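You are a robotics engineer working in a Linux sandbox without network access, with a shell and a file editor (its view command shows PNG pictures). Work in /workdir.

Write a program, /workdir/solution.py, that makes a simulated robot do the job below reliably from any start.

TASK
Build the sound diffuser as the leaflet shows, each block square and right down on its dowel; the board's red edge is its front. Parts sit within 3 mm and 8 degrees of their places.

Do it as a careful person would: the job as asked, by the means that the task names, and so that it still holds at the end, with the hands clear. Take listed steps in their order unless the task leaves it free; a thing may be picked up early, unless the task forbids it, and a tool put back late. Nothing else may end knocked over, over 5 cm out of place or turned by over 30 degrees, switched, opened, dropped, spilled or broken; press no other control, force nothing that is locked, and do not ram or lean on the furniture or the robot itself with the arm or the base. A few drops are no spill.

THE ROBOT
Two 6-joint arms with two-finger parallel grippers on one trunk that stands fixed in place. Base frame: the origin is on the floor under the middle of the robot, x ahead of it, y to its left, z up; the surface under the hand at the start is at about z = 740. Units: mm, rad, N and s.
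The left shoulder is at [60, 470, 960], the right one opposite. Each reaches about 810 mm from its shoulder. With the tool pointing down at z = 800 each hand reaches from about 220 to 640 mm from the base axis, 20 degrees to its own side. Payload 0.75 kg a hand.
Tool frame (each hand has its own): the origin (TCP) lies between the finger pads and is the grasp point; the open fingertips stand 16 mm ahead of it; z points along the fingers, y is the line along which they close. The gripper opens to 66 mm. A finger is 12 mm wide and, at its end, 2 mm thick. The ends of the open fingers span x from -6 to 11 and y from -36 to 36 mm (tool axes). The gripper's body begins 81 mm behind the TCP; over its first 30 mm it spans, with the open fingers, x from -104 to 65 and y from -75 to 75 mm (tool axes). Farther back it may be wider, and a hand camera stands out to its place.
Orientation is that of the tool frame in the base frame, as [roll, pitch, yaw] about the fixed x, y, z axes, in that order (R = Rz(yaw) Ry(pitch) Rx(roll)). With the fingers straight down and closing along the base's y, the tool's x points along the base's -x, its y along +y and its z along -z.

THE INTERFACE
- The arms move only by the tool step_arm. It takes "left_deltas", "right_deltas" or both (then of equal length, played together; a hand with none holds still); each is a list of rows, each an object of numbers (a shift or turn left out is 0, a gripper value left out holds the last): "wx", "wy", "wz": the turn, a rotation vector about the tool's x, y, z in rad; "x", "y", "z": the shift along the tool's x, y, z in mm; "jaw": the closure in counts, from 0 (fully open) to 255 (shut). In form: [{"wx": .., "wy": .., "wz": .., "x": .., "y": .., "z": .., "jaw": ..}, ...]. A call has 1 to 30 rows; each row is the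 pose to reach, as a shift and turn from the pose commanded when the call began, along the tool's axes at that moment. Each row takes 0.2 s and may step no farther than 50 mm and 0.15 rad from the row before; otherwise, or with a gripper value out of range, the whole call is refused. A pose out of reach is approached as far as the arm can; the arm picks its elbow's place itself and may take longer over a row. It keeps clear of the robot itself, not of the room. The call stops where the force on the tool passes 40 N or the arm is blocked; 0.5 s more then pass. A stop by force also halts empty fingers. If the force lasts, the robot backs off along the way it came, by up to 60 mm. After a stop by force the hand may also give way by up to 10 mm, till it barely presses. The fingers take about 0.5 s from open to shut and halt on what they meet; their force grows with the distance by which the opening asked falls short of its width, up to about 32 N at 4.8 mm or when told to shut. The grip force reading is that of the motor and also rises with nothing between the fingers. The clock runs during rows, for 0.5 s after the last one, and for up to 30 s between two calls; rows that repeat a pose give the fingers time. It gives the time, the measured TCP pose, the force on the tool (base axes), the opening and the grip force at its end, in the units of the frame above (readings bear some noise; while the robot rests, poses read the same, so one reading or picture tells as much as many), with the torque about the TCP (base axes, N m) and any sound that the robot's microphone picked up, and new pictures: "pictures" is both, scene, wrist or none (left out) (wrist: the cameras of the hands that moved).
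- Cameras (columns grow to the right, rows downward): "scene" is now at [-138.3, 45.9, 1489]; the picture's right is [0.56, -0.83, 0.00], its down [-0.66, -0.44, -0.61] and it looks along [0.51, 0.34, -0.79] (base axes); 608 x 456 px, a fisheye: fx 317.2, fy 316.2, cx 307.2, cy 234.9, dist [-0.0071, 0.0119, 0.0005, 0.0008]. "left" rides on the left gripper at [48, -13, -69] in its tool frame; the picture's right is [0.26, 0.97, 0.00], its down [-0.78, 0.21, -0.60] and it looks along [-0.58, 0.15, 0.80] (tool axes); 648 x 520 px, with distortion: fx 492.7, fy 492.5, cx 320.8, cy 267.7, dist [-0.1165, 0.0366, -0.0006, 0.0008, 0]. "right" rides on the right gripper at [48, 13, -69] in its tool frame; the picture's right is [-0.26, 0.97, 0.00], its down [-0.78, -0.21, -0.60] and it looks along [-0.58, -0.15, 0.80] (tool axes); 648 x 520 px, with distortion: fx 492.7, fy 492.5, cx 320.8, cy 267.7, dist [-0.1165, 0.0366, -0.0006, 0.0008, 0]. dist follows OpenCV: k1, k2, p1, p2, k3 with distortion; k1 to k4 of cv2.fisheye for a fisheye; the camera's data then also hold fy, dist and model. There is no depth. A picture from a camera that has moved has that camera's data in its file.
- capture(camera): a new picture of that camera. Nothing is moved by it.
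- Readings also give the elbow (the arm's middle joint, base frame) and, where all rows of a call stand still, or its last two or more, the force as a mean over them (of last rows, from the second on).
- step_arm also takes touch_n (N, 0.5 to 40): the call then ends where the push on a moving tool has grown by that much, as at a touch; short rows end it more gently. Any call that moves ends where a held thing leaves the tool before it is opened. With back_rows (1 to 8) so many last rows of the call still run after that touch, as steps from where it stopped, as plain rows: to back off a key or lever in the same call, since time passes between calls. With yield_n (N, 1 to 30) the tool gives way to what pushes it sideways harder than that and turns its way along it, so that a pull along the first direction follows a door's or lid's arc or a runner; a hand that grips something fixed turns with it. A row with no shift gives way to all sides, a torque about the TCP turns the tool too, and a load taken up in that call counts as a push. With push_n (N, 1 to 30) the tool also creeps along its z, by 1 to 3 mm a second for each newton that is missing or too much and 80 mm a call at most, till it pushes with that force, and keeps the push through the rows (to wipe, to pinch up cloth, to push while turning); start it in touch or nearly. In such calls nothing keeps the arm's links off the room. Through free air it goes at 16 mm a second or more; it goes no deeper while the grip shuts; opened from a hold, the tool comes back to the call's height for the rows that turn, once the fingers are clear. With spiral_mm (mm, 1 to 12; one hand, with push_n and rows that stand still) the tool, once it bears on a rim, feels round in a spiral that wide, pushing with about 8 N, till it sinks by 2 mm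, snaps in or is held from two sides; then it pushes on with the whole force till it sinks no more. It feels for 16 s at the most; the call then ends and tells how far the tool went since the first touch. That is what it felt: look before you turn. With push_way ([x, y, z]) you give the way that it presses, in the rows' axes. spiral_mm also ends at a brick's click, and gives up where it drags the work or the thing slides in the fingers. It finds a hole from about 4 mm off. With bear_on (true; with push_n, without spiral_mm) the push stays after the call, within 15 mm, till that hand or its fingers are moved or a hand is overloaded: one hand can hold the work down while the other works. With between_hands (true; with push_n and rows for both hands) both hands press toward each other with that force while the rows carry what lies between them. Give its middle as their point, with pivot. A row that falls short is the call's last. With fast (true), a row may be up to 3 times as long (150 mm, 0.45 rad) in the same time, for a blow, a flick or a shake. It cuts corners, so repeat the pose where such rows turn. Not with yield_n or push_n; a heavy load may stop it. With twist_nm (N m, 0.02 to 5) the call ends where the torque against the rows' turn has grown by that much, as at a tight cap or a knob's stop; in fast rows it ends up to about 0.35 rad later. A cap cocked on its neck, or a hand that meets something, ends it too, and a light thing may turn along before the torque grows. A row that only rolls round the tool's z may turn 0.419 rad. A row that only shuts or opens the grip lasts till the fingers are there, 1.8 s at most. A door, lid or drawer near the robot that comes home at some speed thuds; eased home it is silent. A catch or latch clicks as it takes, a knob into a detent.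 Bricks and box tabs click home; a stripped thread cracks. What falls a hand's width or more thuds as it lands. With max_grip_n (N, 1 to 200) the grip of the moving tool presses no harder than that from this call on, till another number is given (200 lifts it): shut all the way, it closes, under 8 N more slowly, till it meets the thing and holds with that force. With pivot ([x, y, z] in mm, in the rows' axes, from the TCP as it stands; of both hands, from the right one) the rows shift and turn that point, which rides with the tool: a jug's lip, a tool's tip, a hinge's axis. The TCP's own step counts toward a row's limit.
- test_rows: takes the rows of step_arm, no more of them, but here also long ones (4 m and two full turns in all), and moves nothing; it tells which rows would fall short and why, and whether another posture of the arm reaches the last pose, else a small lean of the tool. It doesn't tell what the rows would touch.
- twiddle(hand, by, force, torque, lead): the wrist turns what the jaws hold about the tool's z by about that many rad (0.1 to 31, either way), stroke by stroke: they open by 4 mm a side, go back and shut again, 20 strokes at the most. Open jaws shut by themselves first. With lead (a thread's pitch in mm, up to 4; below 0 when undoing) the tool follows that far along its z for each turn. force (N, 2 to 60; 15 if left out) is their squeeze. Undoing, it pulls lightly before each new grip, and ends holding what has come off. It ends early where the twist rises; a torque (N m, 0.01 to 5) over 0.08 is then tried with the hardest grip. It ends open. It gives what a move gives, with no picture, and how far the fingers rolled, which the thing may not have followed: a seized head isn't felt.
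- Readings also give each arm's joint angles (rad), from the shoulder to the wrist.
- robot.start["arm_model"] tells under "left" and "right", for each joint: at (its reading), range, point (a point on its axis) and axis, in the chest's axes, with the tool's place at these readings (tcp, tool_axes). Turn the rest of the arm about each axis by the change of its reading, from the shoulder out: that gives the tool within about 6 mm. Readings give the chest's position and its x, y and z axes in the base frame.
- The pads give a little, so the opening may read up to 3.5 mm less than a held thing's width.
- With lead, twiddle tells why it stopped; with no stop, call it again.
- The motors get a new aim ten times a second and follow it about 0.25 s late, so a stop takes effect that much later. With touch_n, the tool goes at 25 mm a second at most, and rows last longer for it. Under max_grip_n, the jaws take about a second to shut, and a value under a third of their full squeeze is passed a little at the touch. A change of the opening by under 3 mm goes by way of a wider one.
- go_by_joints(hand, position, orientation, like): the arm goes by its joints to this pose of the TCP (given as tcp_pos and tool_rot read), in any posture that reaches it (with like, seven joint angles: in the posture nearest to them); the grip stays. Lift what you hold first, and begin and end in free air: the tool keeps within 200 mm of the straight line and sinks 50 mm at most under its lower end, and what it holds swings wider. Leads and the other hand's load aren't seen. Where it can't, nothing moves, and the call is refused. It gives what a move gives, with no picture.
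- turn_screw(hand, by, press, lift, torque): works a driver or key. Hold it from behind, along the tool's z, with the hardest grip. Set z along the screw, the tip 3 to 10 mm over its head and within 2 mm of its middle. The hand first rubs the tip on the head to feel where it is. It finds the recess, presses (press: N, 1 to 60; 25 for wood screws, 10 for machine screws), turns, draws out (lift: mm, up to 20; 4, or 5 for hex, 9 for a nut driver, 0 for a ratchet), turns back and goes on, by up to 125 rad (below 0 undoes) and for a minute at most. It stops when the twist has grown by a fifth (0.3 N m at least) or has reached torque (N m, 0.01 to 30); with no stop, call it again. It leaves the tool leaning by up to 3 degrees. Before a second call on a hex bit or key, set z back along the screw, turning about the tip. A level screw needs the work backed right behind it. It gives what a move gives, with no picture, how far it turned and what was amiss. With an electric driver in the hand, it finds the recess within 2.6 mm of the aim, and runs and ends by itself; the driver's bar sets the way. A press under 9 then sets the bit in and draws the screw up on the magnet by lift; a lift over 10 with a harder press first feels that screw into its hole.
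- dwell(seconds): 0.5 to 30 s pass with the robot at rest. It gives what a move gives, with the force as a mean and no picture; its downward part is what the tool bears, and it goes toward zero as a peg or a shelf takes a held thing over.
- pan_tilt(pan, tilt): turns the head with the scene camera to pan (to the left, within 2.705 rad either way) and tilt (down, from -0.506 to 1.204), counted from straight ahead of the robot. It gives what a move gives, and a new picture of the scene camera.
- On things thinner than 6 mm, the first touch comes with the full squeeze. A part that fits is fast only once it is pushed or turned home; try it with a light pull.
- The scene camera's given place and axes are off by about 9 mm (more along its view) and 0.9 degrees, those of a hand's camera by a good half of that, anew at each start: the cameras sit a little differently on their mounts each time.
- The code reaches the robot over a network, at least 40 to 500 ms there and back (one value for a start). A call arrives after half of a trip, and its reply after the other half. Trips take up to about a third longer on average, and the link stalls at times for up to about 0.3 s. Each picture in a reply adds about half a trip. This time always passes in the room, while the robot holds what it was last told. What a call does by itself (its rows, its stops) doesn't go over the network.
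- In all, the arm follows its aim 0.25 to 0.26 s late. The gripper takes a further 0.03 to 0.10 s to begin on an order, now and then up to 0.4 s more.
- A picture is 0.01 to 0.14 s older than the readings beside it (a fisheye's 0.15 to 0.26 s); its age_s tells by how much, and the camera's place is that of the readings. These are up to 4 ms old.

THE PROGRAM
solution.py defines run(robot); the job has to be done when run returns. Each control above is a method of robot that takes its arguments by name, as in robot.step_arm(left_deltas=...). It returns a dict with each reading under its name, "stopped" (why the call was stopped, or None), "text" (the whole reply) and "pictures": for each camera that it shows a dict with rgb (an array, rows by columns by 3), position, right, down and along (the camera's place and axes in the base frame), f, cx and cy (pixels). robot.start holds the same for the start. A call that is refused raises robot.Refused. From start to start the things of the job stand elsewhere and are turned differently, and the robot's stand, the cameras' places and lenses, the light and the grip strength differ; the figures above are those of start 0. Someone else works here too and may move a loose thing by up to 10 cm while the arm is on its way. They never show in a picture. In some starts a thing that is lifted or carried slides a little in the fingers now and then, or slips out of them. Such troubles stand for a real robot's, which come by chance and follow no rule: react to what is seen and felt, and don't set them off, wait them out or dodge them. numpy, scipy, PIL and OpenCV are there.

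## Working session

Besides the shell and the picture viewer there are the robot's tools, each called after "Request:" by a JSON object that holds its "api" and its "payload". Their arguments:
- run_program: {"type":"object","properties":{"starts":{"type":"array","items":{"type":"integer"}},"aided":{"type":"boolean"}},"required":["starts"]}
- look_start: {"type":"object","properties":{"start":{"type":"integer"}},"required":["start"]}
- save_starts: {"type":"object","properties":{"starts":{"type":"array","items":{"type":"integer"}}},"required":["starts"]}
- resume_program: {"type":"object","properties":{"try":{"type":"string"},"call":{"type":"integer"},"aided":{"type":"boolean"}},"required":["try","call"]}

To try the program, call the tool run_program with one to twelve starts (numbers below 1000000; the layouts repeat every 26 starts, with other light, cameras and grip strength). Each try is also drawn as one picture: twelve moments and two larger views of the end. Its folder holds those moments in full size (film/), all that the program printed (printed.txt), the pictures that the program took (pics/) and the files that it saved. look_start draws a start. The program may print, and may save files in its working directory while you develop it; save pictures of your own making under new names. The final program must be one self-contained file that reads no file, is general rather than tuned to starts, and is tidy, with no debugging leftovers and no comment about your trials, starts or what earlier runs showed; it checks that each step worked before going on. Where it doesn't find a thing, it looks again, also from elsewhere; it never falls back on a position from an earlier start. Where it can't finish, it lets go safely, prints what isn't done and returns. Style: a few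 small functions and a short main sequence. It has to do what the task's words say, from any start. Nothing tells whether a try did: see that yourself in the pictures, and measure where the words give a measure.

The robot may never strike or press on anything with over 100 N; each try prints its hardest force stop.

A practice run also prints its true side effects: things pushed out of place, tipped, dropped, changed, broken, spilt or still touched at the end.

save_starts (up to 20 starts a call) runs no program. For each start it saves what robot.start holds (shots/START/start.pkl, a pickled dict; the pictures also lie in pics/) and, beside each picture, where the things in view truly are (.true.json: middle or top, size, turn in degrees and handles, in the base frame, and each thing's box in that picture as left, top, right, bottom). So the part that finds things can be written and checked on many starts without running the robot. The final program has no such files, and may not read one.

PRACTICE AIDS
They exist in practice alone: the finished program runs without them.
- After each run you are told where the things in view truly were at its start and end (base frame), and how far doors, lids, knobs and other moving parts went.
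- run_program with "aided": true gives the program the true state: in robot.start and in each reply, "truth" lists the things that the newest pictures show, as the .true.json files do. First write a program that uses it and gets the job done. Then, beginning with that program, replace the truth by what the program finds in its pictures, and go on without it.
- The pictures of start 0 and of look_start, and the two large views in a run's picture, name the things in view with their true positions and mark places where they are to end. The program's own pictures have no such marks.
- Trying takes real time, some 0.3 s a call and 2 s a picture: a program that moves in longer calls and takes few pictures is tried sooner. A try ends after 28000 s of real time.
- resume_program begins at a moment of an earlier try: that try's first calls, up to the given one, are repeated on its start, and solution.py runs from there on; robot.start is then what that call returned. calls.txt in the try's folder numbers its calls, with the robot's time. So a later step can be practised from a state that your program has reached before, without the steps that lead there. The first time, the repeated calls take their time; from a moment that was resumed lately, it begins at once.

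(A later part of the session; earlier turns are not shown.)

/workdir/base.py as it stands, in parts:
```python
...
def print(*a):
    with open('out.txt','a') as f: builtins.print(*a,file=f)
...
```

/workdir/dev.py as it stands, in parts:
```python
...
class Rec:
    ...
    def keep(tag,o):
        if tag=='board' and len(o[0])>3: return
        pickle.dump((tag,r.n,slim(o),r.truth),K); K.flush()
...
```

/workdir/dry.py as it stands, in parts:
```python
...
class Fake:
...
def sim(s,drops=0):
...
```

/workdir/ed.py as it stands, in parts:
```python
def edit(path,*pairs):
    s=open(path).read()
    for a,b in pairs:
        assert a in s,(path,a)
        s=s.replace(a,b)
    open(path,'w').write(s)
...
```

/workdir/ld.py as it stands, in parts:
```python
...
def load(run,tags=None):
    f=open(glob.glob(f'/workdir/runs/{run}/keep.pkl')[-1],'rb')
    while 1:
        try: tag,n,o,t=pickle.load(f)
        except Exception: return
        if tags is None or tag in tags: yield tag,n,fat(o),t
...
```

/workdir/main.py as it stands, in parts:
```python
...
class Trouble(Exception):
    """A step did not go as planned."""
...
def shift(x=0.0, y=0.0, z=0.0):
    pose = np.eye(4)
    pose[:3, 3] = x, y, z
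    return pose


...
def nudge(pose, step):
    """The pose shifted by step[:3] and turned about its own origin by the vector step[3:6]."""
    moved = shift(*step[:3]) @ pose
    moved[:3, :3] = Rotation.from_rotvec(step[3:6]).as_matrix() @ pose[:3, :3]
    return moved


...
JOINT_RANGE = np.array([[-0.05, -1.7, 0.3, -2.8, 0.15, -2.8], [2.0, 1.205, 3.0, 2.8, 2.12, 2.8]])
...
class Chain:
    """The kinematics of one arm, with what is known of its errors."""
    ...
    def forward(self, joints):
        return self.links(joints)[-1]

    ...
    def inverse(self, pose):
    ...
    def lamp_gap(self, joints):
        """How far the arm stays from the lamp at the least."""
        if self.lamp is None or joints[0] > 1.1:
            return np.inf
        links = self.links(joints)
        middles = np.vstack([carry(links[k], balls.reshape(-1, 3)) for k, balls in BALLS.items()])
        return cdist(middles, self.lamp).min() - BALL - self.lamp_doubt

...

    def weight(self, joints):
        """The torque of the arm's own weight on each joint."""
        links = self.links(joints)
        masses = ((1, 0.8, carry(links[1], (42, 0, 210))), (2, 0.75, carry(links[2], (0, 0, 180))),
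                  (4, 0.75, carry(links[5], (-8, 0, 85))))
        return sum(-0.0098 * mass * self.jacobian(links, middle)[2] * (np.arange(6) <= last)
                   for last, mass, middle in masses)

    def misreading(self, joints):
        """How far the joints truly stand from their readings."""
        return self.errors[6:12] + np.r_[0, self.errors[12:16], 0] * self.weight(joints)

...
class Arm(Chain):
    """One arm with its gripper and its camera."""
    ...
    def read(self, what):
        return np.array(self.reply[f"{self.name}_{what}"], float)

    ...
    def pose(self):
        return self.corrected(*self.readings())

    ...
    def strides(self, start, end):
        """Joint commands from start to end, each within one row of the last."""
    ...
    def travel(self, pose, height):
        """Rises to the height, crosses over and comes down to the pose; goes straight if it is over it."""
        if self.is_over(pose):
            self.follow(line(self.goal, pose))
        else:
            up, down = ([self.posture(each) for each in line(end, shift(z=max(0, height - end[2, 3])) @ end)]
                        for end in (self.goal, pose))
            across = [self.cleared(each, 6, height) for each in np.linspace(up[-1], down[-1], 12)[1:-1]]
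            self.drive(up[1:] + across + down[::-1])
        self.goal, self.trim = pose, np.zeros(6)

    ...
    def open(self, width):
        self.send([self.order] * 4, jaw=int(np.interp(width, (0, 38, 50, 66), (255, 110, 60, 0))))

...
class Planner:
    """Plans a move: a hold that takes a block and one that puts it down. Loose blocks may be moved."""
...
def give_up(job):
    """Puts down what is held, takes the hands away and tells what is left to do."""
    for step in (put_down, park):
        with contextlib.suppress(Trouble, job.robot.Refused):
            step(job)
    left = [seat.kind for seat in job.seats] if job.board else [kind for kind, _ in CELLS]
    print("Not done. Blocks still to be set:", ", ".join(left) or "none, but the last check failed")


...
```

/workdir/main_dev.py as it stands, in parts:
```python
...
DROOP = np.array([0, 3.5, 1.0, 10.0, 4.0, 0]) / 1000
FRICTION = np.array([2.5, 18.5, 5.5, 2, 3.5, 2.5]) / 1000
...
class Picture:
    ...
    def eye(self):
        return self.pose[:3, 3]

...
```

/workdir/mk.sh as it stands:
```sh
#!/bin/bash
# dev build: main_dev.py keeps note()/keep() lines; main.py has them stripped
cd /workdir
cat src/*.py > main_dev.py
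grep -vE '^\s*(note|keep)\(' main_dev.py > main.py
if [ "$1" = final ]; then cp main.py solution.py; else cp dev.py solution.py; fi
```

```bash
cd /workdir && export OMP_NUM_THREADS=1; timeout 570 python3 dry.py 0.1 3 4 6 8 12 14 16 18 20 22 > /tmp/dA.txt 2>&1; sed -E 's/ [COTBcotb][lr]?( [COTBcotb][lr]?)* / /g' /tmp/dA.txt | cut -c1-520
```

```text
3 ok 2158s cpu115 rows654 high0.18 risk0.041 HIGH DROP(453,-67,-1) DROP(411,-103,0) {'lamp': (18.08, ['build', 'put', 'travel', 'haul', 'follow'], 22)}
4 ok 1840s cpu71 rows585 high0.20 risk0.051 DROP(522,327,0) {}
6 ok 1734s cpu58 rows548 high0.22 risk0.046 DROP(346,294,0) {'lamp': (11.69, ['take_stock', 'survey', 'view', 'look', 'travel', 'travel'], 10)}
8 ok 1441s cpu37 rows469 high0.25 risk0.047 {}
12 ok 2269s cpu96 rows706 high0.27 risk0.062 DROP(349,-5,0) DROP(572,372,0) {'lamp': (18.99, ['build', 'take', 'travel', 'travel'], 26)}
14 ok 1640s cpu91 rows496 high0.25 risk0.069 DROP(282,-47,-1) {}
16 FAIL 3160s cpu77 rows149 high0.00 risk0.035 DROP(311,211,0) DROP(610,46,0) <no block for the next dowel ca> <no block for the next dowel ca> <no block for the next dowel ca> <no block for the next dowel ca> <no block for the next dowel ca> <no block for the next dowel ca> <no block for the next dowel ca> <no block for the next dowel ca> <no block for the next dowel ca> <no block for the next dowel ca> {'lamp': (15.91, ['take_stock', 'survey', 'view', 'look', 'travel', 'travel'], 15)}
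18 ok 2464s cpu111 rows680 high0.20 risk0.045 DROP(371,17,1) DROP(374,50,0) DROP(670,353,1) {'lamp': (18.67, ['build', 'take', 'travel', 'travel'], 23), 'load': (1.21, ['build', 'put'], 17)}
20 ok 2080s cpu61 rows562 high0.19 risk0.039 DROP(364,106,0) DROP(387,59,0) {'load': (1.21, ['build', 'put'], 25)}
22 ok 2343s cpu151 rows725 high0.24 risk0.051 DROP(292,126,0) DROP(338,147,0) {'lamp': (12.98, ['take_stock', 'survey', 'view', 'look', 'travel', 'travel'], 2)}
```

```bash
cd /workdir && cat > /tmp/q.py <<'E'
from ed import edit
edit('src/z_main.py',("for step in (put_down, park):","for step in (put_down, let_go, park):"))
E
python3 - < /tmp/q.py && ./mk.sh && sed -n '/^def find_lamp/,/^# ---/p' main.py && cat > /tmp/q.py <<'E'
import dry
from dry import *
class Stop(BaseException): pass
od=M.Arm.drive; last={}
def drive(s,p,press=0.): last.update(arm=s,p=[s.joints]+p); return od(s,p,press)
M.Arm.drive=drive
ol=Fake.low
def low(s,k,v):
    if k=='lamp' and v<14:
        arm=last['arm']; print('lamp',v,s.q['left'])
        for q in last['p']: print(q,arm.forward(q)[:3,3].round(),round(min(999,arm.lamp_gap(q))))
        raise Stop
    ol(s,k,v)
Fake.low=low
for s in (22,6):
    try: sim(s,.1)
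    except Stop: pass
E
OMP_NUM_THREADS=1 python3 - < /tmp/q.py
```

```text
def find_lamp(picture, slack):
    """Points on and left of the lamp over the left elbow, or None. Its height may look off by slack."""
    angles = np.arange(0, 360, 7.5) * DEG
    circle = np.c_[0 * angles, np.cos(angles), np.sin(angles)]
    rings = [carry(turn("y", -7.5 * DEG) @ shift(depth), radius * circle) for depth, radius in SHADE]
    blue = np.log(picture.rgb[..., 2] + 10)
    slope = np.sqrt(ndimage.gaussian_gradient_magnitude(blue, picture.lens["f"] / 230))
    middle, yaw = np.array([300.0, 410.0, SHADE_HEIGHT]), 43 * DEG
    for step, count in ((4, 28), (1, 8)):
        ticks, tries = np.arange(-count, count + 1) * step, []
        places = middle + lattice(ticks, ticks, ticks[abs(ticks) <= slack]).reshape(-1, 1, 3)
        for way in yaw + np.arange(-5, 6) * step * DEG:
            scores = picture.at(slope, places + carry(turn("z", way), rings[0][::min(step, 2)])).mean(1)
            tries.append((scores.max(), places[scores.argmax(), 0], way))
        score, middle, yaw = max(tries, key=operator.itemgetter(0))
    pole = lattice([150], [-50], np.arange(-500, 20, 10)).reshape(-1, 3)
    lamp = carry(shift(*middle[:2], SHADE_HEIGHT) @ turn("z", yaw), np.vstack(rings + [pole])[::2])
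    return np.vstack([lamp + [0, left, 0] for left in (0, 40, 80)]) if score > 0.25 else None


# ---------------------------------------------------------------- calibration
lamp 12.982121949123943 [ 0.45  0.78  0.72 -0.03  1.82  0.32]
[ 0.22  0.84  0.65 -0.02  1.86  0.26] [570. 360. 947.] 26
[ 0.22  0.84  0.65 -0.02  1.86  0.26] [570. 360. 947.] 26
[ 0.68  0.73  0.79 -0.03  1.77  0.38] [465. 152. 963.] 32
[ 0.67  0.62  0.93 -0.03  1.68  0.51] [460. 160. 977.] 32
[ 0.68  0.51  1.07 -0.04  1.59  0.63] [450. 166. 990.] 32
[ 0.66  0.4   1.21 -0.05  1.5   0.76] [ 443.  181. 1001.] 32
[ 0.69  0.3   1.35 -0.05  1.4   0.88] [ 424.  183. 1009.] 33
[ 0.7   0.19  1.48 -0.06  1.31  1.01] [ 408.  193. 1015.] 32
[ 0.69  0.08  1.62 -0.06  1.22  1.13] [ 394.  208. 1019.] 32
[ 0.68 -0.03  1.76 -0.07  1.13  1.26] [ 381.  227. 1020.] 32
[ 0.65 -0.14  1.9  -0.07  1.04  1.38] [ 368.  249. 1018.] 33
[ 0.63 -0.24  2.04 -0.08  0.95  1.51] [ 354.  271. 1013.] 32
[ 0.62 -0.35  2.18 -0.08  0.86  1.63] [ 337.  289. 1006.] 39
[ 0.62 -0.35  2.18 -0.08  0.86  1.63] [ 337.  289. 1006.] 39
lamp 11.69147878985531 [ 0.44  0.78  0.72 -0.03  1.82  0.32]
[ 0.22  0.84  0.65 -0.02  1.86  0.26] [570. 360. 947.] 26
[ 0.22  0.84  0.65 -0.02  1.86  0.26] [570. 360. 947.] 26
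[ 0.66  0.73  0.79 -0.03  1.77  0.38] [472. 160. 963.] 31
[ 0.66  0.62  0.93 -0.03  1.68  0.51] [463. 164. 977.] 32
[ 0.67  0.51  1.07 -0.04  1.59  0.63] [453. 170. 990.] 32
[ 0.65  0.4   1.21 -0.05  1.5   0.76] [ 446.  185. 1001.] 33
[ 0.68  0.3   1.35 -0.05  1.4   0.88] [ 426.  186. 1009.] 33
[ 0.69  0.19  1.48 -0.06  1.31  1.01] [ 411.  197. 1015.] 33
[ 0.68  0.08  1.62 -0.06  1.22  1.13] [ 396.  212. 1019.] 31
[ 0.67 -0.03  1.76 -0.07  1.13  1.26] [ 383.  230. 1020.] 32
[ 0.63 -0.14  1.9  -0.07  1.04  1.38] [ 373.  256. 1018.] 31
[ 0.62 -0.24  2.04 -0.08  0.95  1.51] [ 356.  274. 1013.] 32
[ 0.62 -0.35  2.18 -0.08  0.86  1.63] [ 337.  289. 1006.] 40
[ 0.62 -0.35  2.18 -0.08  0.86  1.63] [ 337.  289. 1006.] 40
```

```bash
cd /workdir && cat > /tmp/q.py <<'E'
from ld import *
import os
def rd(r,a):
    P=shift(*r[a+'_tcp_pos']); P[:3,:3]=Rotation.from_euler('xyz',r[a+'_tool_rot']).as_matrix(); return P,np.delete(np.array(r[a+'_joint angles']),2)
def one(d):
    run=d[5:]
    if not os.path.exists(d+'/rec.pkl') or not os.path.exists(d+'/keep.pkl'): return ''
    st=next(load(run,('state',)),None)
    if not st: return ''
    arm=st[2][0][0]
    if arm.lamp is None: return run+' nolamp'
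    arm.lamp=arm.lamp[:len(arm.lamp)//3]; dbt=arm.lamp_doubt; arm.lamp_doubt=0
    L=pickle.load(open(d+'/rec.pkl','rb')); nom=Chain('left'); C=None; q=None; best=(999,)
    for i,(k,kw,r) in enumerate(L):
        if k=='go_by_joints' and kw['hand']=='left': C=shift(*kw['position']); C[:3,:3]=Rotation.from_euler('xyz',kw['orientation']).as_matrix(); q=rd(r,'left')[1]
        if k=='step_arm' and 'left_deltas' in kw:
            rows=kw['left_deltas']
            if len(rows)>6 and not r.get('stopped'):
              for x in rows:
                o=nom.inverse(C@nudge(np.eye(4),[x[t] for t in 'x y z wx wy wz'.split()]))
                if o[0]>.8: q=o; continue
                o=o+DROOP*arm.weight(o); q=np.clip(q,o-FRICTION,o+FRICTION); g=arm.lamp_gap(q+arm.misreading(q))
                if g<best[0]: best=(round(g,1).item(),i,q[:3].round(2).tolist())
            C=rd(r,'left')[0] if r.get('stopped') else C@nudge(np.eye(4),[rows[-1][x] for x in 'x y z wx wy wz'.split()]); q=rd(r,'left')[1]
    return f'{run} {best} {dbt}'
for d in sorted(glob.glob('runs/02[5-9]*')+glob.glob('runs/03*')):
    r=one(d)
    if r and ('nolamp' in r or float(r.split('(')[1].split(',')[0])<19): print(r,flush=True)
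E
OMP_NUM_THREADS=1 timeout 570 python3 - < /tmp/q.py
```

```text
025_start1040 (13.5, 1813, [0.44, 0.18, 1.7]) 0
025_start1042 (-11.1, 1373, [0.4, 0.64, 1.16]) 0
025_start1045 (0.5, 2473, [0.23, 0.7, 1.5]) 0
025_start1047 (17.4, 503, [0.27, 0.6, 1.39]) 0
025_start1055 (2.2, 1023, [0.47, 0.73, 1.06]) 0
025_start1060 (17.9, 338, [0.33, 0.32, 1.72]) 0
025_start1065 (-12.8, 565, [-0.04, 0.4, 1.4]) 0
027_start1043 (16.9, 240, [0.48, 0.78, 0.74]) 0.0
027_start1045 (-2.7, 377, [0.1, 0.49, 2.0]) 0.0
027_start1046 (18.0, 911, [0.43, 0.81, 1.06]) 0.0
027_start1056 (-17.5, 285, [0.07, 0.31, 1.59]) 0.0
027_start1061 (16.6, 542, [0.43, -0.12, 1.97]) 0.0
028_start1045 (18.2, 724, [0.25, 0.79, 0.98]) 0.0
028_start1050 (-19.4, 923, [0.36, 0.03, 1.71]) 0.0
028_start1056 (11.2, 1041, [0.55, 0.77, 0.99]) 0.0
028_start1058 (-6.5, 697, [0.32, 0.18, 1.69]) 0.0
028_start1064 (10.6, 144, [0.58, 0.2, 1.44]) 0.0
029_start288 (17.0, 725, [0.54, 0.77, 0.75]) 0.0
029_start291 (17.7, 386, [0.25, 0.78, 0.96]) 0.0
029_start300 (18.1, 664, [0.27, 0.81, 1.05]) 0.0
030_start315 (18.7, 407, [0.6, 0.75, 1.11]) 0.0
030_start318 (15.1, 582, [0.46, 0.79, 0.7]) 0.0
031_start327 (15.3, 570, [0.59, 0.78, 1.1]) 0.0
031_start328 (12.4, 524, [0.5, 0.77, 1.0]) 0.0
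031_start334 (17.5, 784, [0.54, 0.78, 1.02]) 0.0
032_start340 (16.8, 249, [0.54, 0.78, 0.9]) 0.0
032_start341 (18.2, 681, [0.25, 0.8, 0.96]) 0.0
032_start343 (18.6, 424, [0.3, 0.79, 0.96]) 0.0
032_start344 (10.5, 285, [0.47, 0.76, 0.93]) 0.0
032_start345 (18.6, 313, [0.3, 0.72, 1.04]) 0.0
032_start350 (18.7, 821, [0.38, 0.77, 1.05]) 0.0
```

```bash
cd /workdir && cat > /tmp/q.py <<'E'
from ed import edit
edit('src/b_arm.py',
('''    def weight(self, joints):''','''    def ducked(self, joints):
        """The joints, with the elbow lowered under the lamp and the tool kept at its height."""
        for _ in range(15):
            if self.lamp_gap(joints) > self.lamp_margin - 6 or joints[2] < JOINT_RANGE[0, 2] + 0.1:
                break
            joints = joints + [0, 0.005, -0.009, 0, 0.004, 0]
        return joints

    def weight(self, joints):'''),
('''            self.drive(up[1:] + across + down[::-1])
''','''            pairs = zip(up[-1:] + across, across + down[-1:])
            across = [self.ducked(each) for pair in pairs for each in self.strides(*pair)]
            self.drive(up[1:] + across[:-1] + down[::-1])
'''))
E
python3 - < /tmp/q.py && ./mk.sh && awk 'length>110' main.py; export OMP_NUM_THREADS=1; timeout 400 python3 dry.py 0.1 6 22 14 2 > /tmp/dA.txt 2>&1; sed -E 's/ [COTBcotb][lr]?( [COTBcotb][lr]?)* / /g' /tmp/dA.txt | cut -c1-520;  timeout 100 python3 dry.py 0 16 14; cat > /tmp/q.py <<'E'
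import dry
from dry import *
M.Planner.unload=lambda s,a:None
n=[0]; ol=M.lower
def lower(*a):
    n[0]+=1
    if n[0]>2: raise M.Trouble('test')
    return ol(*a)
M.lower=lower
og=M.give_up
def gu(job):
    M.print=print; b=job.robot.held['left'][0]; print('before',b.middle,b.bottom); og(job); print('after',b.middle,b.bottom,job.robot.held,[a.pose[:3,3] for a in job.arms])
M.give_up=gu
print(sim(0,0)[-100:])
E
python3 - < /tmp/q.py
```

```text
6 ok 1734s cpu48 rows548 high0.22 risk0.046 DROP(346,294,0) {}
22 ok 2343s cpu132 rows725 high0.24 risk0.051 DROP(292,126,0) DROP(338,147,0) {}
14 ok 1640s cpu65 rows496 high0.25 risk0.069 DROP(282,-47,-1) {}
2 ok 2280s cpu83 rows710 high0.25 risk0.054 DROP(359,-92,0) DROP(604,-93,0) {'lamp': (18.69, ['build', 'put', 'travel', 'haul', 'follow'], 5)}
16 ok 1408s cpu36 rows503 high0.33 risk0.068 n19 {'lamp': (18.7, ['build', 'take', 'travel', 'travel'], 5)}
14 ok 1331s cpu33 rows453 high0.28 risk0.074 n18 {'lamp': (17.11, ['build', 'take', 'travel', 'travel'], 12)}
before [533.07 112.98 791.5 ] 779.0
Not done. Blocks still to be set: brown, orange, teal, cream, teal, brown, orange, teal, brown, cream, teal, cream, orange, brown
after [533.07 112.98 771.5 ] 759.0000000000001 {} [array([ 220.,  280., 1000.]), array([ 220., -280., 1000.])]
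no room to put a bloc> cl <there is no room to put a bloc> cl <there is no room to put a bloc> cl {}
```

```bash
cd /workdir && ./mk.sh final && cp solution.py final_033.py && cp -r src src_033 && python3 - <<'E'
import ast,re,collections,builtins
s=open('solution.py').read(); t=ast.parse(s)
words=collections.Counter(re.findall(r'\w+',s))
defs=[n.name for n in ast.walk(t) if isinstance(n,(ast.FunctionDef,ast.ClassDef))]+[n.id for n in ast.walk(t) if isinstance(n,ast.Name) and isinstance(n.ctx,ast.Store)]
print('unused',sorted({d for d in defs if words[d]<2}))
known=set(defs)|set(dir(builtins))|{a.arg for a in ast.walk(t) if isinstance(a,ast.arg)}|{(a.asname or a.name) for a in ast.walk(t) if isinstance(a,ast.alias)}
print('undefined',{n.id for n in ast.walk(t) if isinstance(n,ast.Name)}-known)
print(len(s.split('\n')),'lines; longest',sorted([(n.end_lineno-n.lineno+1,n.name) for n in ast.walk(t) if isinstance(n,ast.FunctionDef)])[-5:])
E
grep -nE 'note\(|keep\(|open\(|pickle|truth|print\(' solution.py; grep -n '#' solution.py
```

```text
unused ['run']
undefined {'trouble'}
1599 lines; longest [(27, 'put'), (27, 'take_stock'), (28, 'rate_hold'), (29, 'calibrate'), (29, 'take')]
451:    def open(self, width):
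1262:            arm.open(WIDE_OPEN)
1400:    arm.open(hold.width)
1417:    arm.open(0)
1419:        arm.open(hold.width)
1494:    arm.open(min(hold.width, arm.read("width") + 13))
1531:        arm.open(arm.read("width") + 13)
1581:    print("Not done. Blocks still to be set:", ", ".join(left) or "none, but the last check failed")
1595:            print(f"Taking stock again: {trouble}.")
25:# The leaflet: its steps in order, and its view from above with the red edge below the last row.
42:# ---------------------------------------------------------------- geometry
181:# ---------------------------------------------------------------- arms
185:# How far the joints trail their command: for each N m of weight, and by friction.
191:# A finger's outline for shut jaws: outer edge, tip, inner edge.
195:# Balls that fill the upper arm, the two halves of the forearm and the hand's body, by link.
201:# How far the arm keeps from the lamp: as a rule, and where there is no other way.
203:# Spread of an arm's errors: camera mount, joint zeros, sag under load, footing.
465:# ---------------------------------------------------------------- pictures
468:# The lamp's shade: the height of its mouth, and its radius at several depths.
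659:# ---------------------------------------------------------------- calibration
751:# ---------------------------------------------------------------- finding the blocks
753:# How far a fit may move a thing, in mm and rad.
760:# The amplifier kit's parts: how far their middles lie behind its front, their depth and their height.
936:# ---------------------------------------------------------------- planning
941:# A grip: the fingers' slant to the block's axis, and how far below its head they pinch it.
1220:# ---------------------------------------------------------------- keeping track
1379:# ---------------------------------------------------------------- handling
1543:# ---------------------------------------------------------------- the job
```

Request:
{"api": "run_program", "payload": {"starts": [351,352,353,354,355,356,357,358]}}

```text
start 351: the program ran to its end; ended at 1637 s after 869 calls; force stops 0; side effects: none; picture: runs/033_start351/film.png
truly, at the start (base frame, mm): dowelled board middle [530.0, 130.0, 755.0], turned -90.0 degrees; short cream block middle [354.0, 292.0, 752.0], turned -108.0 degrees; short cream block middle [402.0, 17.0, 752.0], turned -99.0 degrees; short cream block middle [383.0, -78.0, 752.0], turned -73.0 degrees; short cream block middle [447.0, 345.0, 752.0], turned -97.0 degrees; teal block middle [448.0, 281.0, 777.0], turned -81.0 degrees; teal block middle [375.0, 174.0, 777.0], turned 171.0 degrees; orange block middle [480.0, -79.0, 765.0], turned -82.0 degrees; teal block middle [592.0, 354.0, 777.0], turned -70.0 degrees; teal block middle [529.0, 296.0, 777.0], turned -76.0 degrees; tall brown block middle [478.0, -10.0, 790.0], turned 88.0 degrees; orange block middle [542.0,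 -97.0, 765.0], turned -67.0 degrees; orange block middle [691.0, 367.0, 765.0], turned -82.0 degrees; tall brown block middle [633.0, 277.0, 790.0], turned 70.0 degrees; tall brown block middle [661.0, 58.0, 790.0], turned -84.0 degrees; tall brown block middle [649.0, -106.0, 790.0], turned -116.0 degrees
truly, at the end (base frame, mm): dowelled board middle [529.0, 129.0, 755.0], turned -90.0 degrees; short cream block middle [549.0, 189.0, 770.0], turned -90.0 degrees; short cream block middle [510.0, 109.0, 770.0], turned -89.0 degrees; short cream block middle [590.0, 69.0, 770.0], turned 0.0 degrees; short cream block middle [469.0, 149.0, 770.0], turned 0.0 degrees; teal block middle [510.0, 69.0, 795.0], turned -90.0 degrees; teal block middle [590.0, 109.0, 795.0], turned 180.0 degrees; orange block middle [469.0, 109.0, 783.0], turned -90.0 degrees; teal block middle [509.0, 189.0, 795.0], turned -90.0 degrees; teal block middle [549.0, 149.0, 795.0], turned -90.0 degrees; tall brown block middle [549.0, 109.0, 808.0], turned 90.0 degrees; orange block middle [589.0, 149.0, 783.0], turned 0.0 degrees; orange block middle [550.0, 69.0, 783.0], turned -90.0 degrees; tall brown block middle [470.0, 69.0, 808.0], turned 90.0 degrees; tall brown block middle [589.0, 189.0, 808.0], turned 90.0 degrees; tall brown block middle [509.0, 149.0, 808.0], turned 0.0 degrees

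start 352: the program ran to its end; ended at 1759 s after 967 calls; force stops 0; side effects: none; picture: runs/033_start352/film.png
truly, at the start (base frame, mm): dowelled board middle [518.0, 183.0, 755.0], turned -100.0 degrees; short cream block middle [309.0, 158.0, 752.0], turned -93.0 degrees; short cream block middle [338.0, 61.0, 752.0], turned -95.0 degrees; short cream block middle [292.0, -34.0, 752.0], turned -82.0 degrees; short cream block middle [374.0, 361.0, 752.0], turned -95.0 degrees; teal block middle [434.0, 325.0, 777.0], turned -85.0 degrees; teal block middle [409.0, 28.0, 777.0], turned -92.0 degrees; orange block middle [403.0, -69.0, 765.0], turned -123.0 degrees; teal block middle [492.0, 381.0, 777.0], turned -87.0 degrees; teal block middle [490.0, 323.0, 777.0], turned -89.0 degrees; tall brown block middle [475.0, 24.0, 790.0], turned -100.0 degrees; orange block middle [475.0, -43.0, 765.0], turned -90.0 degrees; orange block middle [621.0, 419.0, 765.0], turned -83.0 degrees; tall brown block middle [596.0, 336.0, 790.0], turned -77.0 degrees; tall brown block middle [585.0, 3.0, 790.0], turned -110.0 degrees; tall brown block middle [558.0, -116.0, 790.0], turned 178.0 degrees
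truly, at the end (base frame, mm): dowelled board middle [515.0, 183.0, 755.0], turned -100.0 degrees; short cream block middle [492.0, 167.0, 770.0], turned -10.0 degrees; short cream block middle [546.0, 239.0, 770.0], turned -10.0 degrees; short cream block middle [564.0, 114.0, 770.0], turned -10.0 degrees; short cream block middle [460.0, 213.0, 770.0], turned -100.0 degrees; teal block middle [538.0, 200.0, 795.0], turned -100.0 degrees; teal block middle [571.0, 153.0, 795.0], turned -10.0 degrees; orange block middle [578.0, 192.0, 783.0], turned -100.0 degrees; teal block middle [506.0, 246.0, 795.0], turned -101.0 degrees; teal block middle [485.0, 128.0, 795.0], turned 170.0 degrees; tall brown block middle [585.0, 232.0, 808.0], turned -100.0 degrees; orange block middle [453.0, 174.0, 783.0], turned -10.0 degrees; orange block middle [525.0, 121.0, 783.0], turned 170.0 degrees; tall brown block middle [531.0, 160.0, 808.0], turned 170.0 degrees; tall brown block middle [446.0, 135.0, 808.0], turned -100.0 degrees; tall brown block middle [499.0, 206.0, 808.0], turned -100.0 degrees
Taking stock again: a block has been moved.

start 353: the program ran to its end; ended at 2236 s after 1217 calls; force stops 0; side effects: none; picture: runs/033_start353/film.png
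truly, at the start (base frame, mm): dowelled board middle [454.0, 124.0, 755.0], turned -84.0 degrees; short cream block middle [287.0, 258.0, 752.0], turned 151.0 degrees; short cream block middle [304.0, 80.0, 752.0], turned -123.0 degrees; short cream block middle [303.0, 4.0, 752.0], turned -121.0 degrees; short cream block middle [433.0, 342.0, 752.0], turned -79.0 degrees; teal block middle [291.0, 153.0, 777.0], turned -20.0 degrees; teal block middle [392.0, -13.0, 777.0], turned -87.0 degrees; orange block middle [417.0, -78.0, 765.0], turned -83.0 degrees; teal block middle [550.0, 374.0, 777.0], turned -91.0 degrees; teal block middle [422.0, 275.0, 777.0], turned -116.0 degrees; tall brown block middle [489.0, -32.0, 790.0], turned -88.0 degrees; orange block middle [484.0, -127.0, 765.0], turned -93.0 degrees; orange block middle [621.0, 361.0, 765.0], turned 42.0 degrees; tall brown block middle [560.0, 292.0, 790.0], turned -8.0 degrees; tall brown block middle [607.0, -23.0, 790.0], turned -94.0 degrees; tall brown block middle [595.0, -99.0, 790.0], turned -94.0 degrees
truly, at the end (base frame, mm): dowelled board middle [451.0, 127.0, 755.0], turned -86.0 degrees; short cream block middle [433.0, 105.0, 770.0], turned 94.0 degrees; short cream block middle [467.0, 188.0, 770.0], turned -86.0 degrees; short cream block middle [516.0, 71.0, 770.0], turned -175.0 degrees; short cream block middle [390.0, 142.0, 770.0], turned -86.0 degrees; teal block middle [513.0, 111.0, 795.0], turned -86.0 degrees; teal block middle [470.0, 148.0, 795.0], turned 95.0 degrees; orange block middle [510.0, 151.0, 783.0], turned -86.0 degrees; teal block middle [427.0, 185.0, 795.0], turned -85.0 degrees; teal block middle [436.0, 65.0, 795.0], turned -86.0 degrees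; tall brown block middle [473.0, 108.0, 808.0], turned 4.0 degrees; orange block middle [476.0, 68.0, 783.0], turned -86.0 degrees; orange block middle [393.0, 102.0, 783.0], turned 95.0 degrees; tall brown block middle [397.0, 62.0, 808.0], turned -85.0 degrees; tall brown block middle [430.0, 145.0, 808.0], turned 5.0 degrees; tall brown block middle [507.0, 191.0, 808.0], turned 5.0 degrees
Taking stock again: a block has been moved.
Taking stock again: the left arm: stopped in row 8 (left hand): the held thing left the tool; the commanded pose is now the measured one.

start 354: the program ran to its end; ended at 1663 s after 935 calls; force stops 0; side effects: none; picture: runs/033_start354/film.png
truly, at the start (base frame, mm): dowelled board middle [478.0, 144.0, 755.0], turned -91.0 degrees; short cream block middle [314.0, 169.0, 752.0], turned -10.0 degrees; short cream block middle [345.0, 87.0, 752.0], turned -88.0 degrees; short cream block middle [316.0, -20.0, 752.0], turned -109.0 degrees; short cream block middle [339.0, 304.0, 752.0], turned -89.0 degrees; teal block middle [429.0, 276.0, 777.0], turned -69.0 degrees; teal block middle [392.0, -5.0, 777.0], turned -79.0 degrees; orange block middle [399.0, -77.0, 765.0], turned -67.0 degrees; teal block middle [489.0, 342.0, 777.0], turned -96.0 degrees; teal block middle [499.0, 275.0, 777.0], turned -82.0 degrees; tall brown block middle [472.0, -29.0, 790.0], turned -99.0 degrees; orange block middle [498.0, -124.0, 765.0], turned -84.0 degrees; orange block middle [604.0, 346.0, 765.0], turned -70.0 degrees; tall brown block middle [571.0, 276.0, 790.0], turned 115.0 degrees; tall brown block middle [594.0, -42.0, 790.0], turned -85.0 degrees; tall brown block middle [594.0, -132.0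, 790.0], turned -141.0 degrees
truly, at the end (base frame, mm): dowelled board middle [476.0, 143.0, 755.0], turned -91.0 degrees; short cream block middle [497.0, 203.0, 770.0], turned 89.0 degrees; short cream block middle [456.0, 124.0, 770.0], turned -91.0 degrees; short cream block middle [536.0, 83.0, 770.0], turned -91.0 degrees; short cream block middle [416.0, 164.0, 770.0], turned -91.0 degrees; teal block middle [456.0, 84.0, 795.0], turned -91.0 degrees; teal block middle [536.0, 123.0, 795.0], turned -91.0 degrees; orange block middle [537.0, 163.0, 783.0], turned -1.0 degrees; teal block middle [457.0, 204.0, 795.0], turned 180.0 degrees; teal block middle [496.0, 163.0, 795.0], turned 179.0 degrees; tall brown block middle [537.0, 203.0, 808.0], turned -90.0 degrees; orange block middle [416.0, 124.0, 783.0], turned -91.0 degrees; orange block middle [496.0, 83.0, 783.0], turned -1.0 degrees; tall brown block middle [496.0, 123.0, 808.0], turned -91.0 degrees; tall brown block middle [456.0, 164.0, 808.0], turned 90.0 degrees; tall brown block middle [416.0, 84.0, 808.0], turned -91.0 degrees
Taking stock again: the cream block is not where it was.

start 355: the program ran to its end; ended at 2506 s after 1145 calls; force stops 0; side effects: none; picture: runs/033_start355/film.png
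truly, at the start (base frame, mm): dowelled board middle [526.0, 132.0, 755.0], turned -82.0 degrees; short cream block middle [336.0, 287.0, 752.0], turned -78.0 degrees; short cream block middle [314.0, 175.0, 752.0], turned -154.0 degrees; short cream block middle [294.0, -119.0, 752.0], turned -91.0 degrees; short cream block middle [415.0, 346.0, 752.0], turned -90.0 degrees; teal block middle [420.0, 279.0, 777.0], turned -74.0 degrees; teal block middle [355.0, -8.0, 777.0], turned -106.0 degrees; orange block middle [423.0, -91.0, 765.0], turned -92.0 degrees; teal block middle [576.0, 370.0, 777.0], turned -103.0 degrees; teal block middle [486.0, 298.0, 777.0], turned -114.0 degrees; tall brown block middle [490.0, -32.0, 790.0], turned -89.0 degrees; orange block middle [530.0, -100.0, 765.0], turned -92.0 degrees; orange block middle [616.0, 306.0, 765.0], turned -104.0 degrees; tall brown block middle [551.0, 272.0, 790.0], turned 87.0 degrees; tall brown block middle [602.0, -22.0, 790.0], turned -57.0 degrees; tall brown block middle [610.0, -89.0, 790.0], turned -114.0 degrees
truly, at the end (base frame, mm): dowelled board middle [525.0, 134.0, 755.0], turned -82.0 degrees; short cream block middle [537.0, 196.0, 770.0], turned 7.0 degrees; short cream block middle [508.0, 111.0, 770.0], turned -172.0 degrees; short cream block middle [593.0, 83.0, 770.0], turned 8.0 degrees; short cream block middle [463.0, 145.0, 770.0], turned -82.0 degrees; teal block middle [587.0, 122.0, 795.0], turned -173.0 degrees; teal block middle [514.0, 72.0, 795.0], turned -82.0 degrees; orange block middle [553.0, 77.0, 783.0], turned -82.0 degrees; teal block middle [542.0, 156.0, 795.0], turned -172.0 degrees; teal block middle [497.0, 190.0, 795.0], turned -172.0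 degrees; tall brown block middle [576.0, 202.0, 808.0], turned 8.0 degrees; orange block middle [469.0, 106.0, 783.0], turned -172.0 degrees; orange block middle [582.0, 162.0, 783.0], turned -172.0 degrees; tall brown block middle [548.0, 117.0, 808.0], turned 98.0 degrees; tall brown block middle [503.0, 151.0, 808.0], turned 98.0 degrees; tall brown block middle [474.0, 66.0, 808.0], turned -82.0 degrees
Taking stock again: the cream block is not where it was.

start 356: the program ran to its end; ended at 1464 s after 852 calls; force stops 0; side effects: none; picture: runs/033_start356/film.png
truly, at the start (base frame, mm): dowelled board middle [520.0, 126.0, 755.0], turned -97.0 degrees; short cream block middle [373.0, 288.0, 752.0], turned -114.0 degrees; short cream block middle [371.0, -15.0, 752.0], turned -126.0 degrees; short cream block middle [350.0, -81.0, 752.0], turned 165.0 degrees; short cream block middle [441.0, 262.0, 752.0], turned -98.0 degrees; teal block middle [349.0, 176.0, 777.0], turned -91.0 degrees; teal block middle [381.0, 94.0, 777.0], turned -95.0 degrees; orange block middle [483.0, -130.0, 765.0], turned -95.0 degrees; teal block middle [585.0, 364.0, 777.0], turned -86.0 degrees; teal block middle [516.0, 272.0, 777.0], turned -114.0 degrees; tall brown block middle [518.0, -29.0, 790.0], turned -92.0 degrees; orange block middle [446.0, -20.0, 765.0], turned -96.0 degrees; orange block middle [669.0, 359.0, 765.0], turned 168.0 degrees; tall brown block middle [636.0, 281.0, 790.0], turned -130.0 degrees; tall brown block middle [656.0, 82.0, 790.0], turned -95.0 degrees; tall brown block middle [615.0, -61.0, 790.0], turned -86.0 degrees
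truly, at the end (base frame, mm): dowelled board middle [513.0, 130.0, 755.0], turned -96.0 degrees; short cream block middle [539.0, 187.0, 770.0], turned -96.0 degrees; short cream block middle [491.0, 112.0, 770.0], turned -95.0 degrees; short cream block middle [567.0, 64.0, 770.0], turned 174.0 degrees; short cream block middle [456.0, 156.0, 770.0], turned -96.0 degrees; teal block middle [487.0, 72.0, 795.0], turned -96.0 degrees; teal block middle [571.0, 104.0, 795.0], turned -96.0 degrees; orange block middle [575.0, 144.0, 783.0], turned -96.0 degrees; teal block middle [499.0, 192.0, 795.0], turned 174.0 degrees; teal block middle [535.0, 148.0, 795.0], turned 174.0 degrees; tall brown block middle [579.0, 184.0, 808.0], turned -6.0 degrees; orange block middle [527.0, 68.0, 783.0], turned -96.0 degrees; orange block middle [451.0, 116.0, 783.0], turned 174.0 degrees; tall brown block middle [531.0, 108.0, 808.0], turned 174.0 degrees; tall brown block middle [495.0, 152.0, 808.0], turned -96.0 degrees; tall brown block middle [447.0, 77.0, 808.0], turned 84.0 degrees

start 357: the program ran to its end; ended at 1509 s after 877 calls; force stops 0; side effects: none; picture: runs/033_start357/film.png
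truly, at the start (base frame, mm): dowelled board middle [500.0, 132.0, 755.0], turned -89.0 degrees; short cream block middle [342.0, 276.0, 752.0], turned -44.0 degrees; short cream block middle [337.0, 0.0, 752.0], turned -103.0 degrees; short cream block middle [411.0, -79.0, 752.0], turned -109.0 degrees; short cream block middle [409.0, 316.0, 752.0], turned -68.0 degrees; teal block middle [369.0, 149.0, 777.0], turned -11.0 degrees; teal block middle [446.0, -9.0, 777.0], turned -99.0 degrees; orange block middle [478.0, -76.0, 765.0], turned -81.0 degrees; teal block middle [479.0, 279.0, 777.0], turned -75.0 degrees; teal block middle [636.0, 271.0, 777.0], turned -71.0 degrees; tall brown block middle [545.0, -15.0, 790.0], turned -108.0 degrees; orange block middle [568.0, -78.0, 765.0], turned -94.0 degrees; orange block middle [562.0, 281.0, 765.0], turned -88.0 degrees; tall brown block middle [649.0, 204.0, 790.0], turned -121.0 degrees; tall brown block middle [645.0, 14.0, 790.0], turned -101.0 degrees; tall brown block middle [634.0, -81.0, 790.0], turned -59.0 degrees
truly, at the end (base frame, mm): dowelled board middle [498.0, 132.0, 755.0], turned -89.0 degrees; short cream block middle [479.0, 112.0, 770.0], turned 1.0 degrees; short cream block middle [560.0, 74.0, 770.0], turned -89.0 degrees; short cream block middle [438.0, 151.0, 770.0], turned -179.0 degrees; short cream block middle [517.0, 193.0, 770.0], turned 1.0 degrees; teal block middle [480.0, 72.0, 795.0], turned 1.0 degrees; teal block middle [559.0, 114.0, 795.0], turned -89.0 degrees; orange block middle [558.0, 153.0, 783.0], turned -90.0 degrees; teal block middle [518.0, 153.0, 795.0], turned -89.0 degrees; teal block middle [477.0, 192.0, 795.0], turned 1.0 degrees; tall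 brown block middle [557.0, 194.0, 808.0], turned 91.0 degrees; orange block middle [439.0, 111.0, 783.0], turned 1.0 degrees; orange block middle [520.0, 73.0, 783.0], turned 91.0 degrees; tall brown block middle [519.0, 113.0, 808.0], turned -89.0 degrees; tall brown block middle [478.0, 152.0, 808.0], turned 1.0 degrees; tall brown block middle [440.0, 71.0, 808.0], turned 91.0 degrees

start 358: the program ran to its end; ended at 2350 s after 1229 calls; force stops 0; side effects: none; picture: runs/033_start358/film.png
truly, at the start (base frame, mm): dowelled board middle [530.0, 130.0, 755.0], turned -90.0 degrees; short cream block middle [350.0, 265.0, 752.0], turned 172.0 degrees; short cream block middle [368.0, -8.0, 752.0], turned -125.0 degrees; short cream block middle [352.0, -86.0, 752.0], turned -105.0 degrees; short cream block middle [460.0, 347.0, 752.0], turned -97.0 degrees; teal block middle [396.0, 168.0, 777.0], turned -128.0 degrees; teal block middle [450.0, -5.0, 777.0], turned -90.0 degrees; orange block middle [439.0, -115.0, 765.0], turned -78.0 degrees; teal block middle [432.0, 282.0, 777.0], turned -68.0 degrees; teal block middle [538.0, 282.0, 777.0], turned -82.0 degrees; tall brown block middle [520.0, -25.0, 790.0], turned -90.0 degrees; orange block middle [511.0, -120.0, 765.0], turned -92.0 degrees; orange block middle [706.0, 361.0, 765.0], turned -155.0 degrees; tall brown block middle [618.0, 270.0, 790.0], turned 69.0 degrees; tall brown block middle [654.0, -1.0, 790.0], turned -100.0 degrees; tall brown block middle [609.0, -102.0, 790.0], turned -72.0 degrees
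truly, at the end (base frame, mm): dowelled board middle [530.0, 130.0, 755.0], turned -90.0 degrees; short cream block middle [510.0, 111.0, 770.0], turned 180.0 degrees; short cream block middle [550.0, 190.0, 770.0], turned -180.0 degrees; short cream block middle [590.0, 70.0, 770.0], turned -90.0 degrees; short cream block middle [470.0, 150.0, 770.0], turned -1.0 degrees; teal block middle [510.0, 71.0, 795.0], turned -90.0 degrees; teal block middle [590.0, 110.0, 795.0], turned 0.0 degrees; orange block middle [590.0, 150.0, 783.0], turned 0.0 degrees; teal block middle [550.0, 150.0, 795.0], turned -90.0 degrees; teal block middle [510.0, 190.0, 795.0], turned -90.0 degrees; tall brown block middle [550.0, 110.0, 808.0], turned 0.0 degrees; orange block middle [470.0, 110.0, 783.0], turned 90.0 degrees; orange block middle [550.0, 70.0, 783.0], turned 180.0 degrees; tall brown block middle [590.0, 190.0, 808.0], turned 90.0 degrees; tall brown block middle [510.0, 151.0, 808.0], turned 0.0 degrees; tall brown block middle [470.0, 70.0, 808.0], turned 0.0 degrees
Taking stock again: a block has been moved.
Taking stock again: the left arm: stopped in row 11 (left hand): the held thing left the tool; the commanded pose is now the measured one.
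```

```bash
cd /workdir; cat chk.py; python3 chk.py <<'E'
351 529 129 -90 549 189 770 -90 510 109 770 -89 590 69 770 0 469 149 770 0 510 69 795 -90 590 109 795 180 469 109 783 -90 509 189 795 -90 549 149 795 -90 549 109 808 90 589 149 783 0 550 69 783 -90 470 69 808 90 589 189 808 90 509 149 808 0
352 515 183 -100 492 167 770 -10 546 239 770 -10 564 114 770 -10 460 213 770 -100 538 200 795 -100 571 153 795 -10 578 192 783 -100 506 246 795 -101 485 128 795 170 585 232 808 -100 453 174 783 -10 525 121 783 170 531 160 808 170 446 135 808 -100 499 206 808 -100
353 451 127 -86 433 105 770 94 467 188 770 -86 516 71 770 -175 390 142 770 -86 513 111 795 -86 470 148 795 95 510 151 783 -86 427 185 795 -85 436 65 795 -86 473 108 808 4 476 68 783 -86 393 102 783 95 397 62 808 -85 430 145 808 5 507 191 808 5
354 476 143 -91 497 203 770 89 456 124 770 -91 536 83 770 -91 416 164 770 -91 456 84 795 -91 536 123 795 -91 537 163 783 -1 457 204 795 180 496 163 795 179 537 203 808 -90 416 124 783 -91 496 83 783 -1 496 123 808 -91 456 164 808 90 416 84 808 -91
355 525 134 -82 537 196 770 7 508 111 770 -172 593 83 770 8 463 145 770 -82 587 122 795 -173 514 72 795 -82 553 77 783 -82 542 156 795 -172 497 190 795 -172 576 202 808 8 469 106 783 -172 582 162 783 -172 548 117 808 98 503 151 808 98 474 66 808 -82
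356 513 130 -96 539 187 770 -96 491 112 770 -95 567 64 770 174 456 156 770 -96 487 72 795 -96 571 104 795 -96 575 144 783 -96 499 192 795 174 535 148 795 174 579 184 808 -6 527 68 783 -96 451 116 783 174 531 108 808 174 495 152 808 -96 447 77 808 84
357 498 132 -89 479 112 770 1 560 74 770 -89 438 151 770 -179 517 193 770 1 480 72 795 1 559 114 795 -89 558 153 783 -90 518 153 795 -89 477 192 795 1 557 194 808 91 439 111 783 1 520 73 783 91 519 113 808 -89 478 152 808 1 440 71 808 91
358 530 130 -90 510 111 770 180 550 190 770 -180 590 70 770 -90 470 150 770 -1 510 71 795 -90 590 110 795 0 590 150 783 0 550 150 795 -90 510 190 795 -90 550 110 808 0 470 110 783 90 550 70 783 180 590 190 808 90 510 151 808 0 470 70 808 0
E
```

```text
import sys,numpy as np
from main import CELLS,HEIGHT
K=dict(c='cream',o='orange',t='teal',b='brown')
for l in sys.stdin:
    w=l.split()
    if not w: continue
    bx,by,yaw=map(float,w[1:4]); V=np.array(w[4:],float).reshape(15,4); a=np.radians(yaw); R=np.array([[np.cos(a),-np.sin(a)],[np.sin(a),np.cos(a)]])
    used=set(); E=[]
    for k,v in zip('ccccttottboobbb',V):
        d=[np.linalg.norm(R@p[:2]+[bx,by]-v[:2]) if kk==K[k] else 999 for kk,p in CELLS]; used.add(int(np.argmin(d)))
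        E.append((min(d),abs(v[2]-758-HEIGHT[K[k]]/2),abs((v[3]-yaw+45)%90-45)))
    print(w[0],'cells',len(used),'worst xy/z/yaw',np.round(np.max(E,0),1))
351 cells 15 worst xy/z/yaw [1.  0.5 1. ]
352 cells 15 worst xy/z/yaw [1.  0.5 1. ]
353 cells 15 worst xy/z/yaw [1.9 0.5 1. ]
354 cells 15 worst xy/z/yaw [1.5 0.5 1. ]
355 cells 15 worst xy/z/yaw [0.7 0.5 1. ]
356 cells 15 worst xy/z/yaw [0.6 0.5 1. ]
357 cells 15 worst xy/z/yaw [1.3 0.5 1. ]
358 cells 15 worst xy/z/yaw [1.  0.5 1. ]
```

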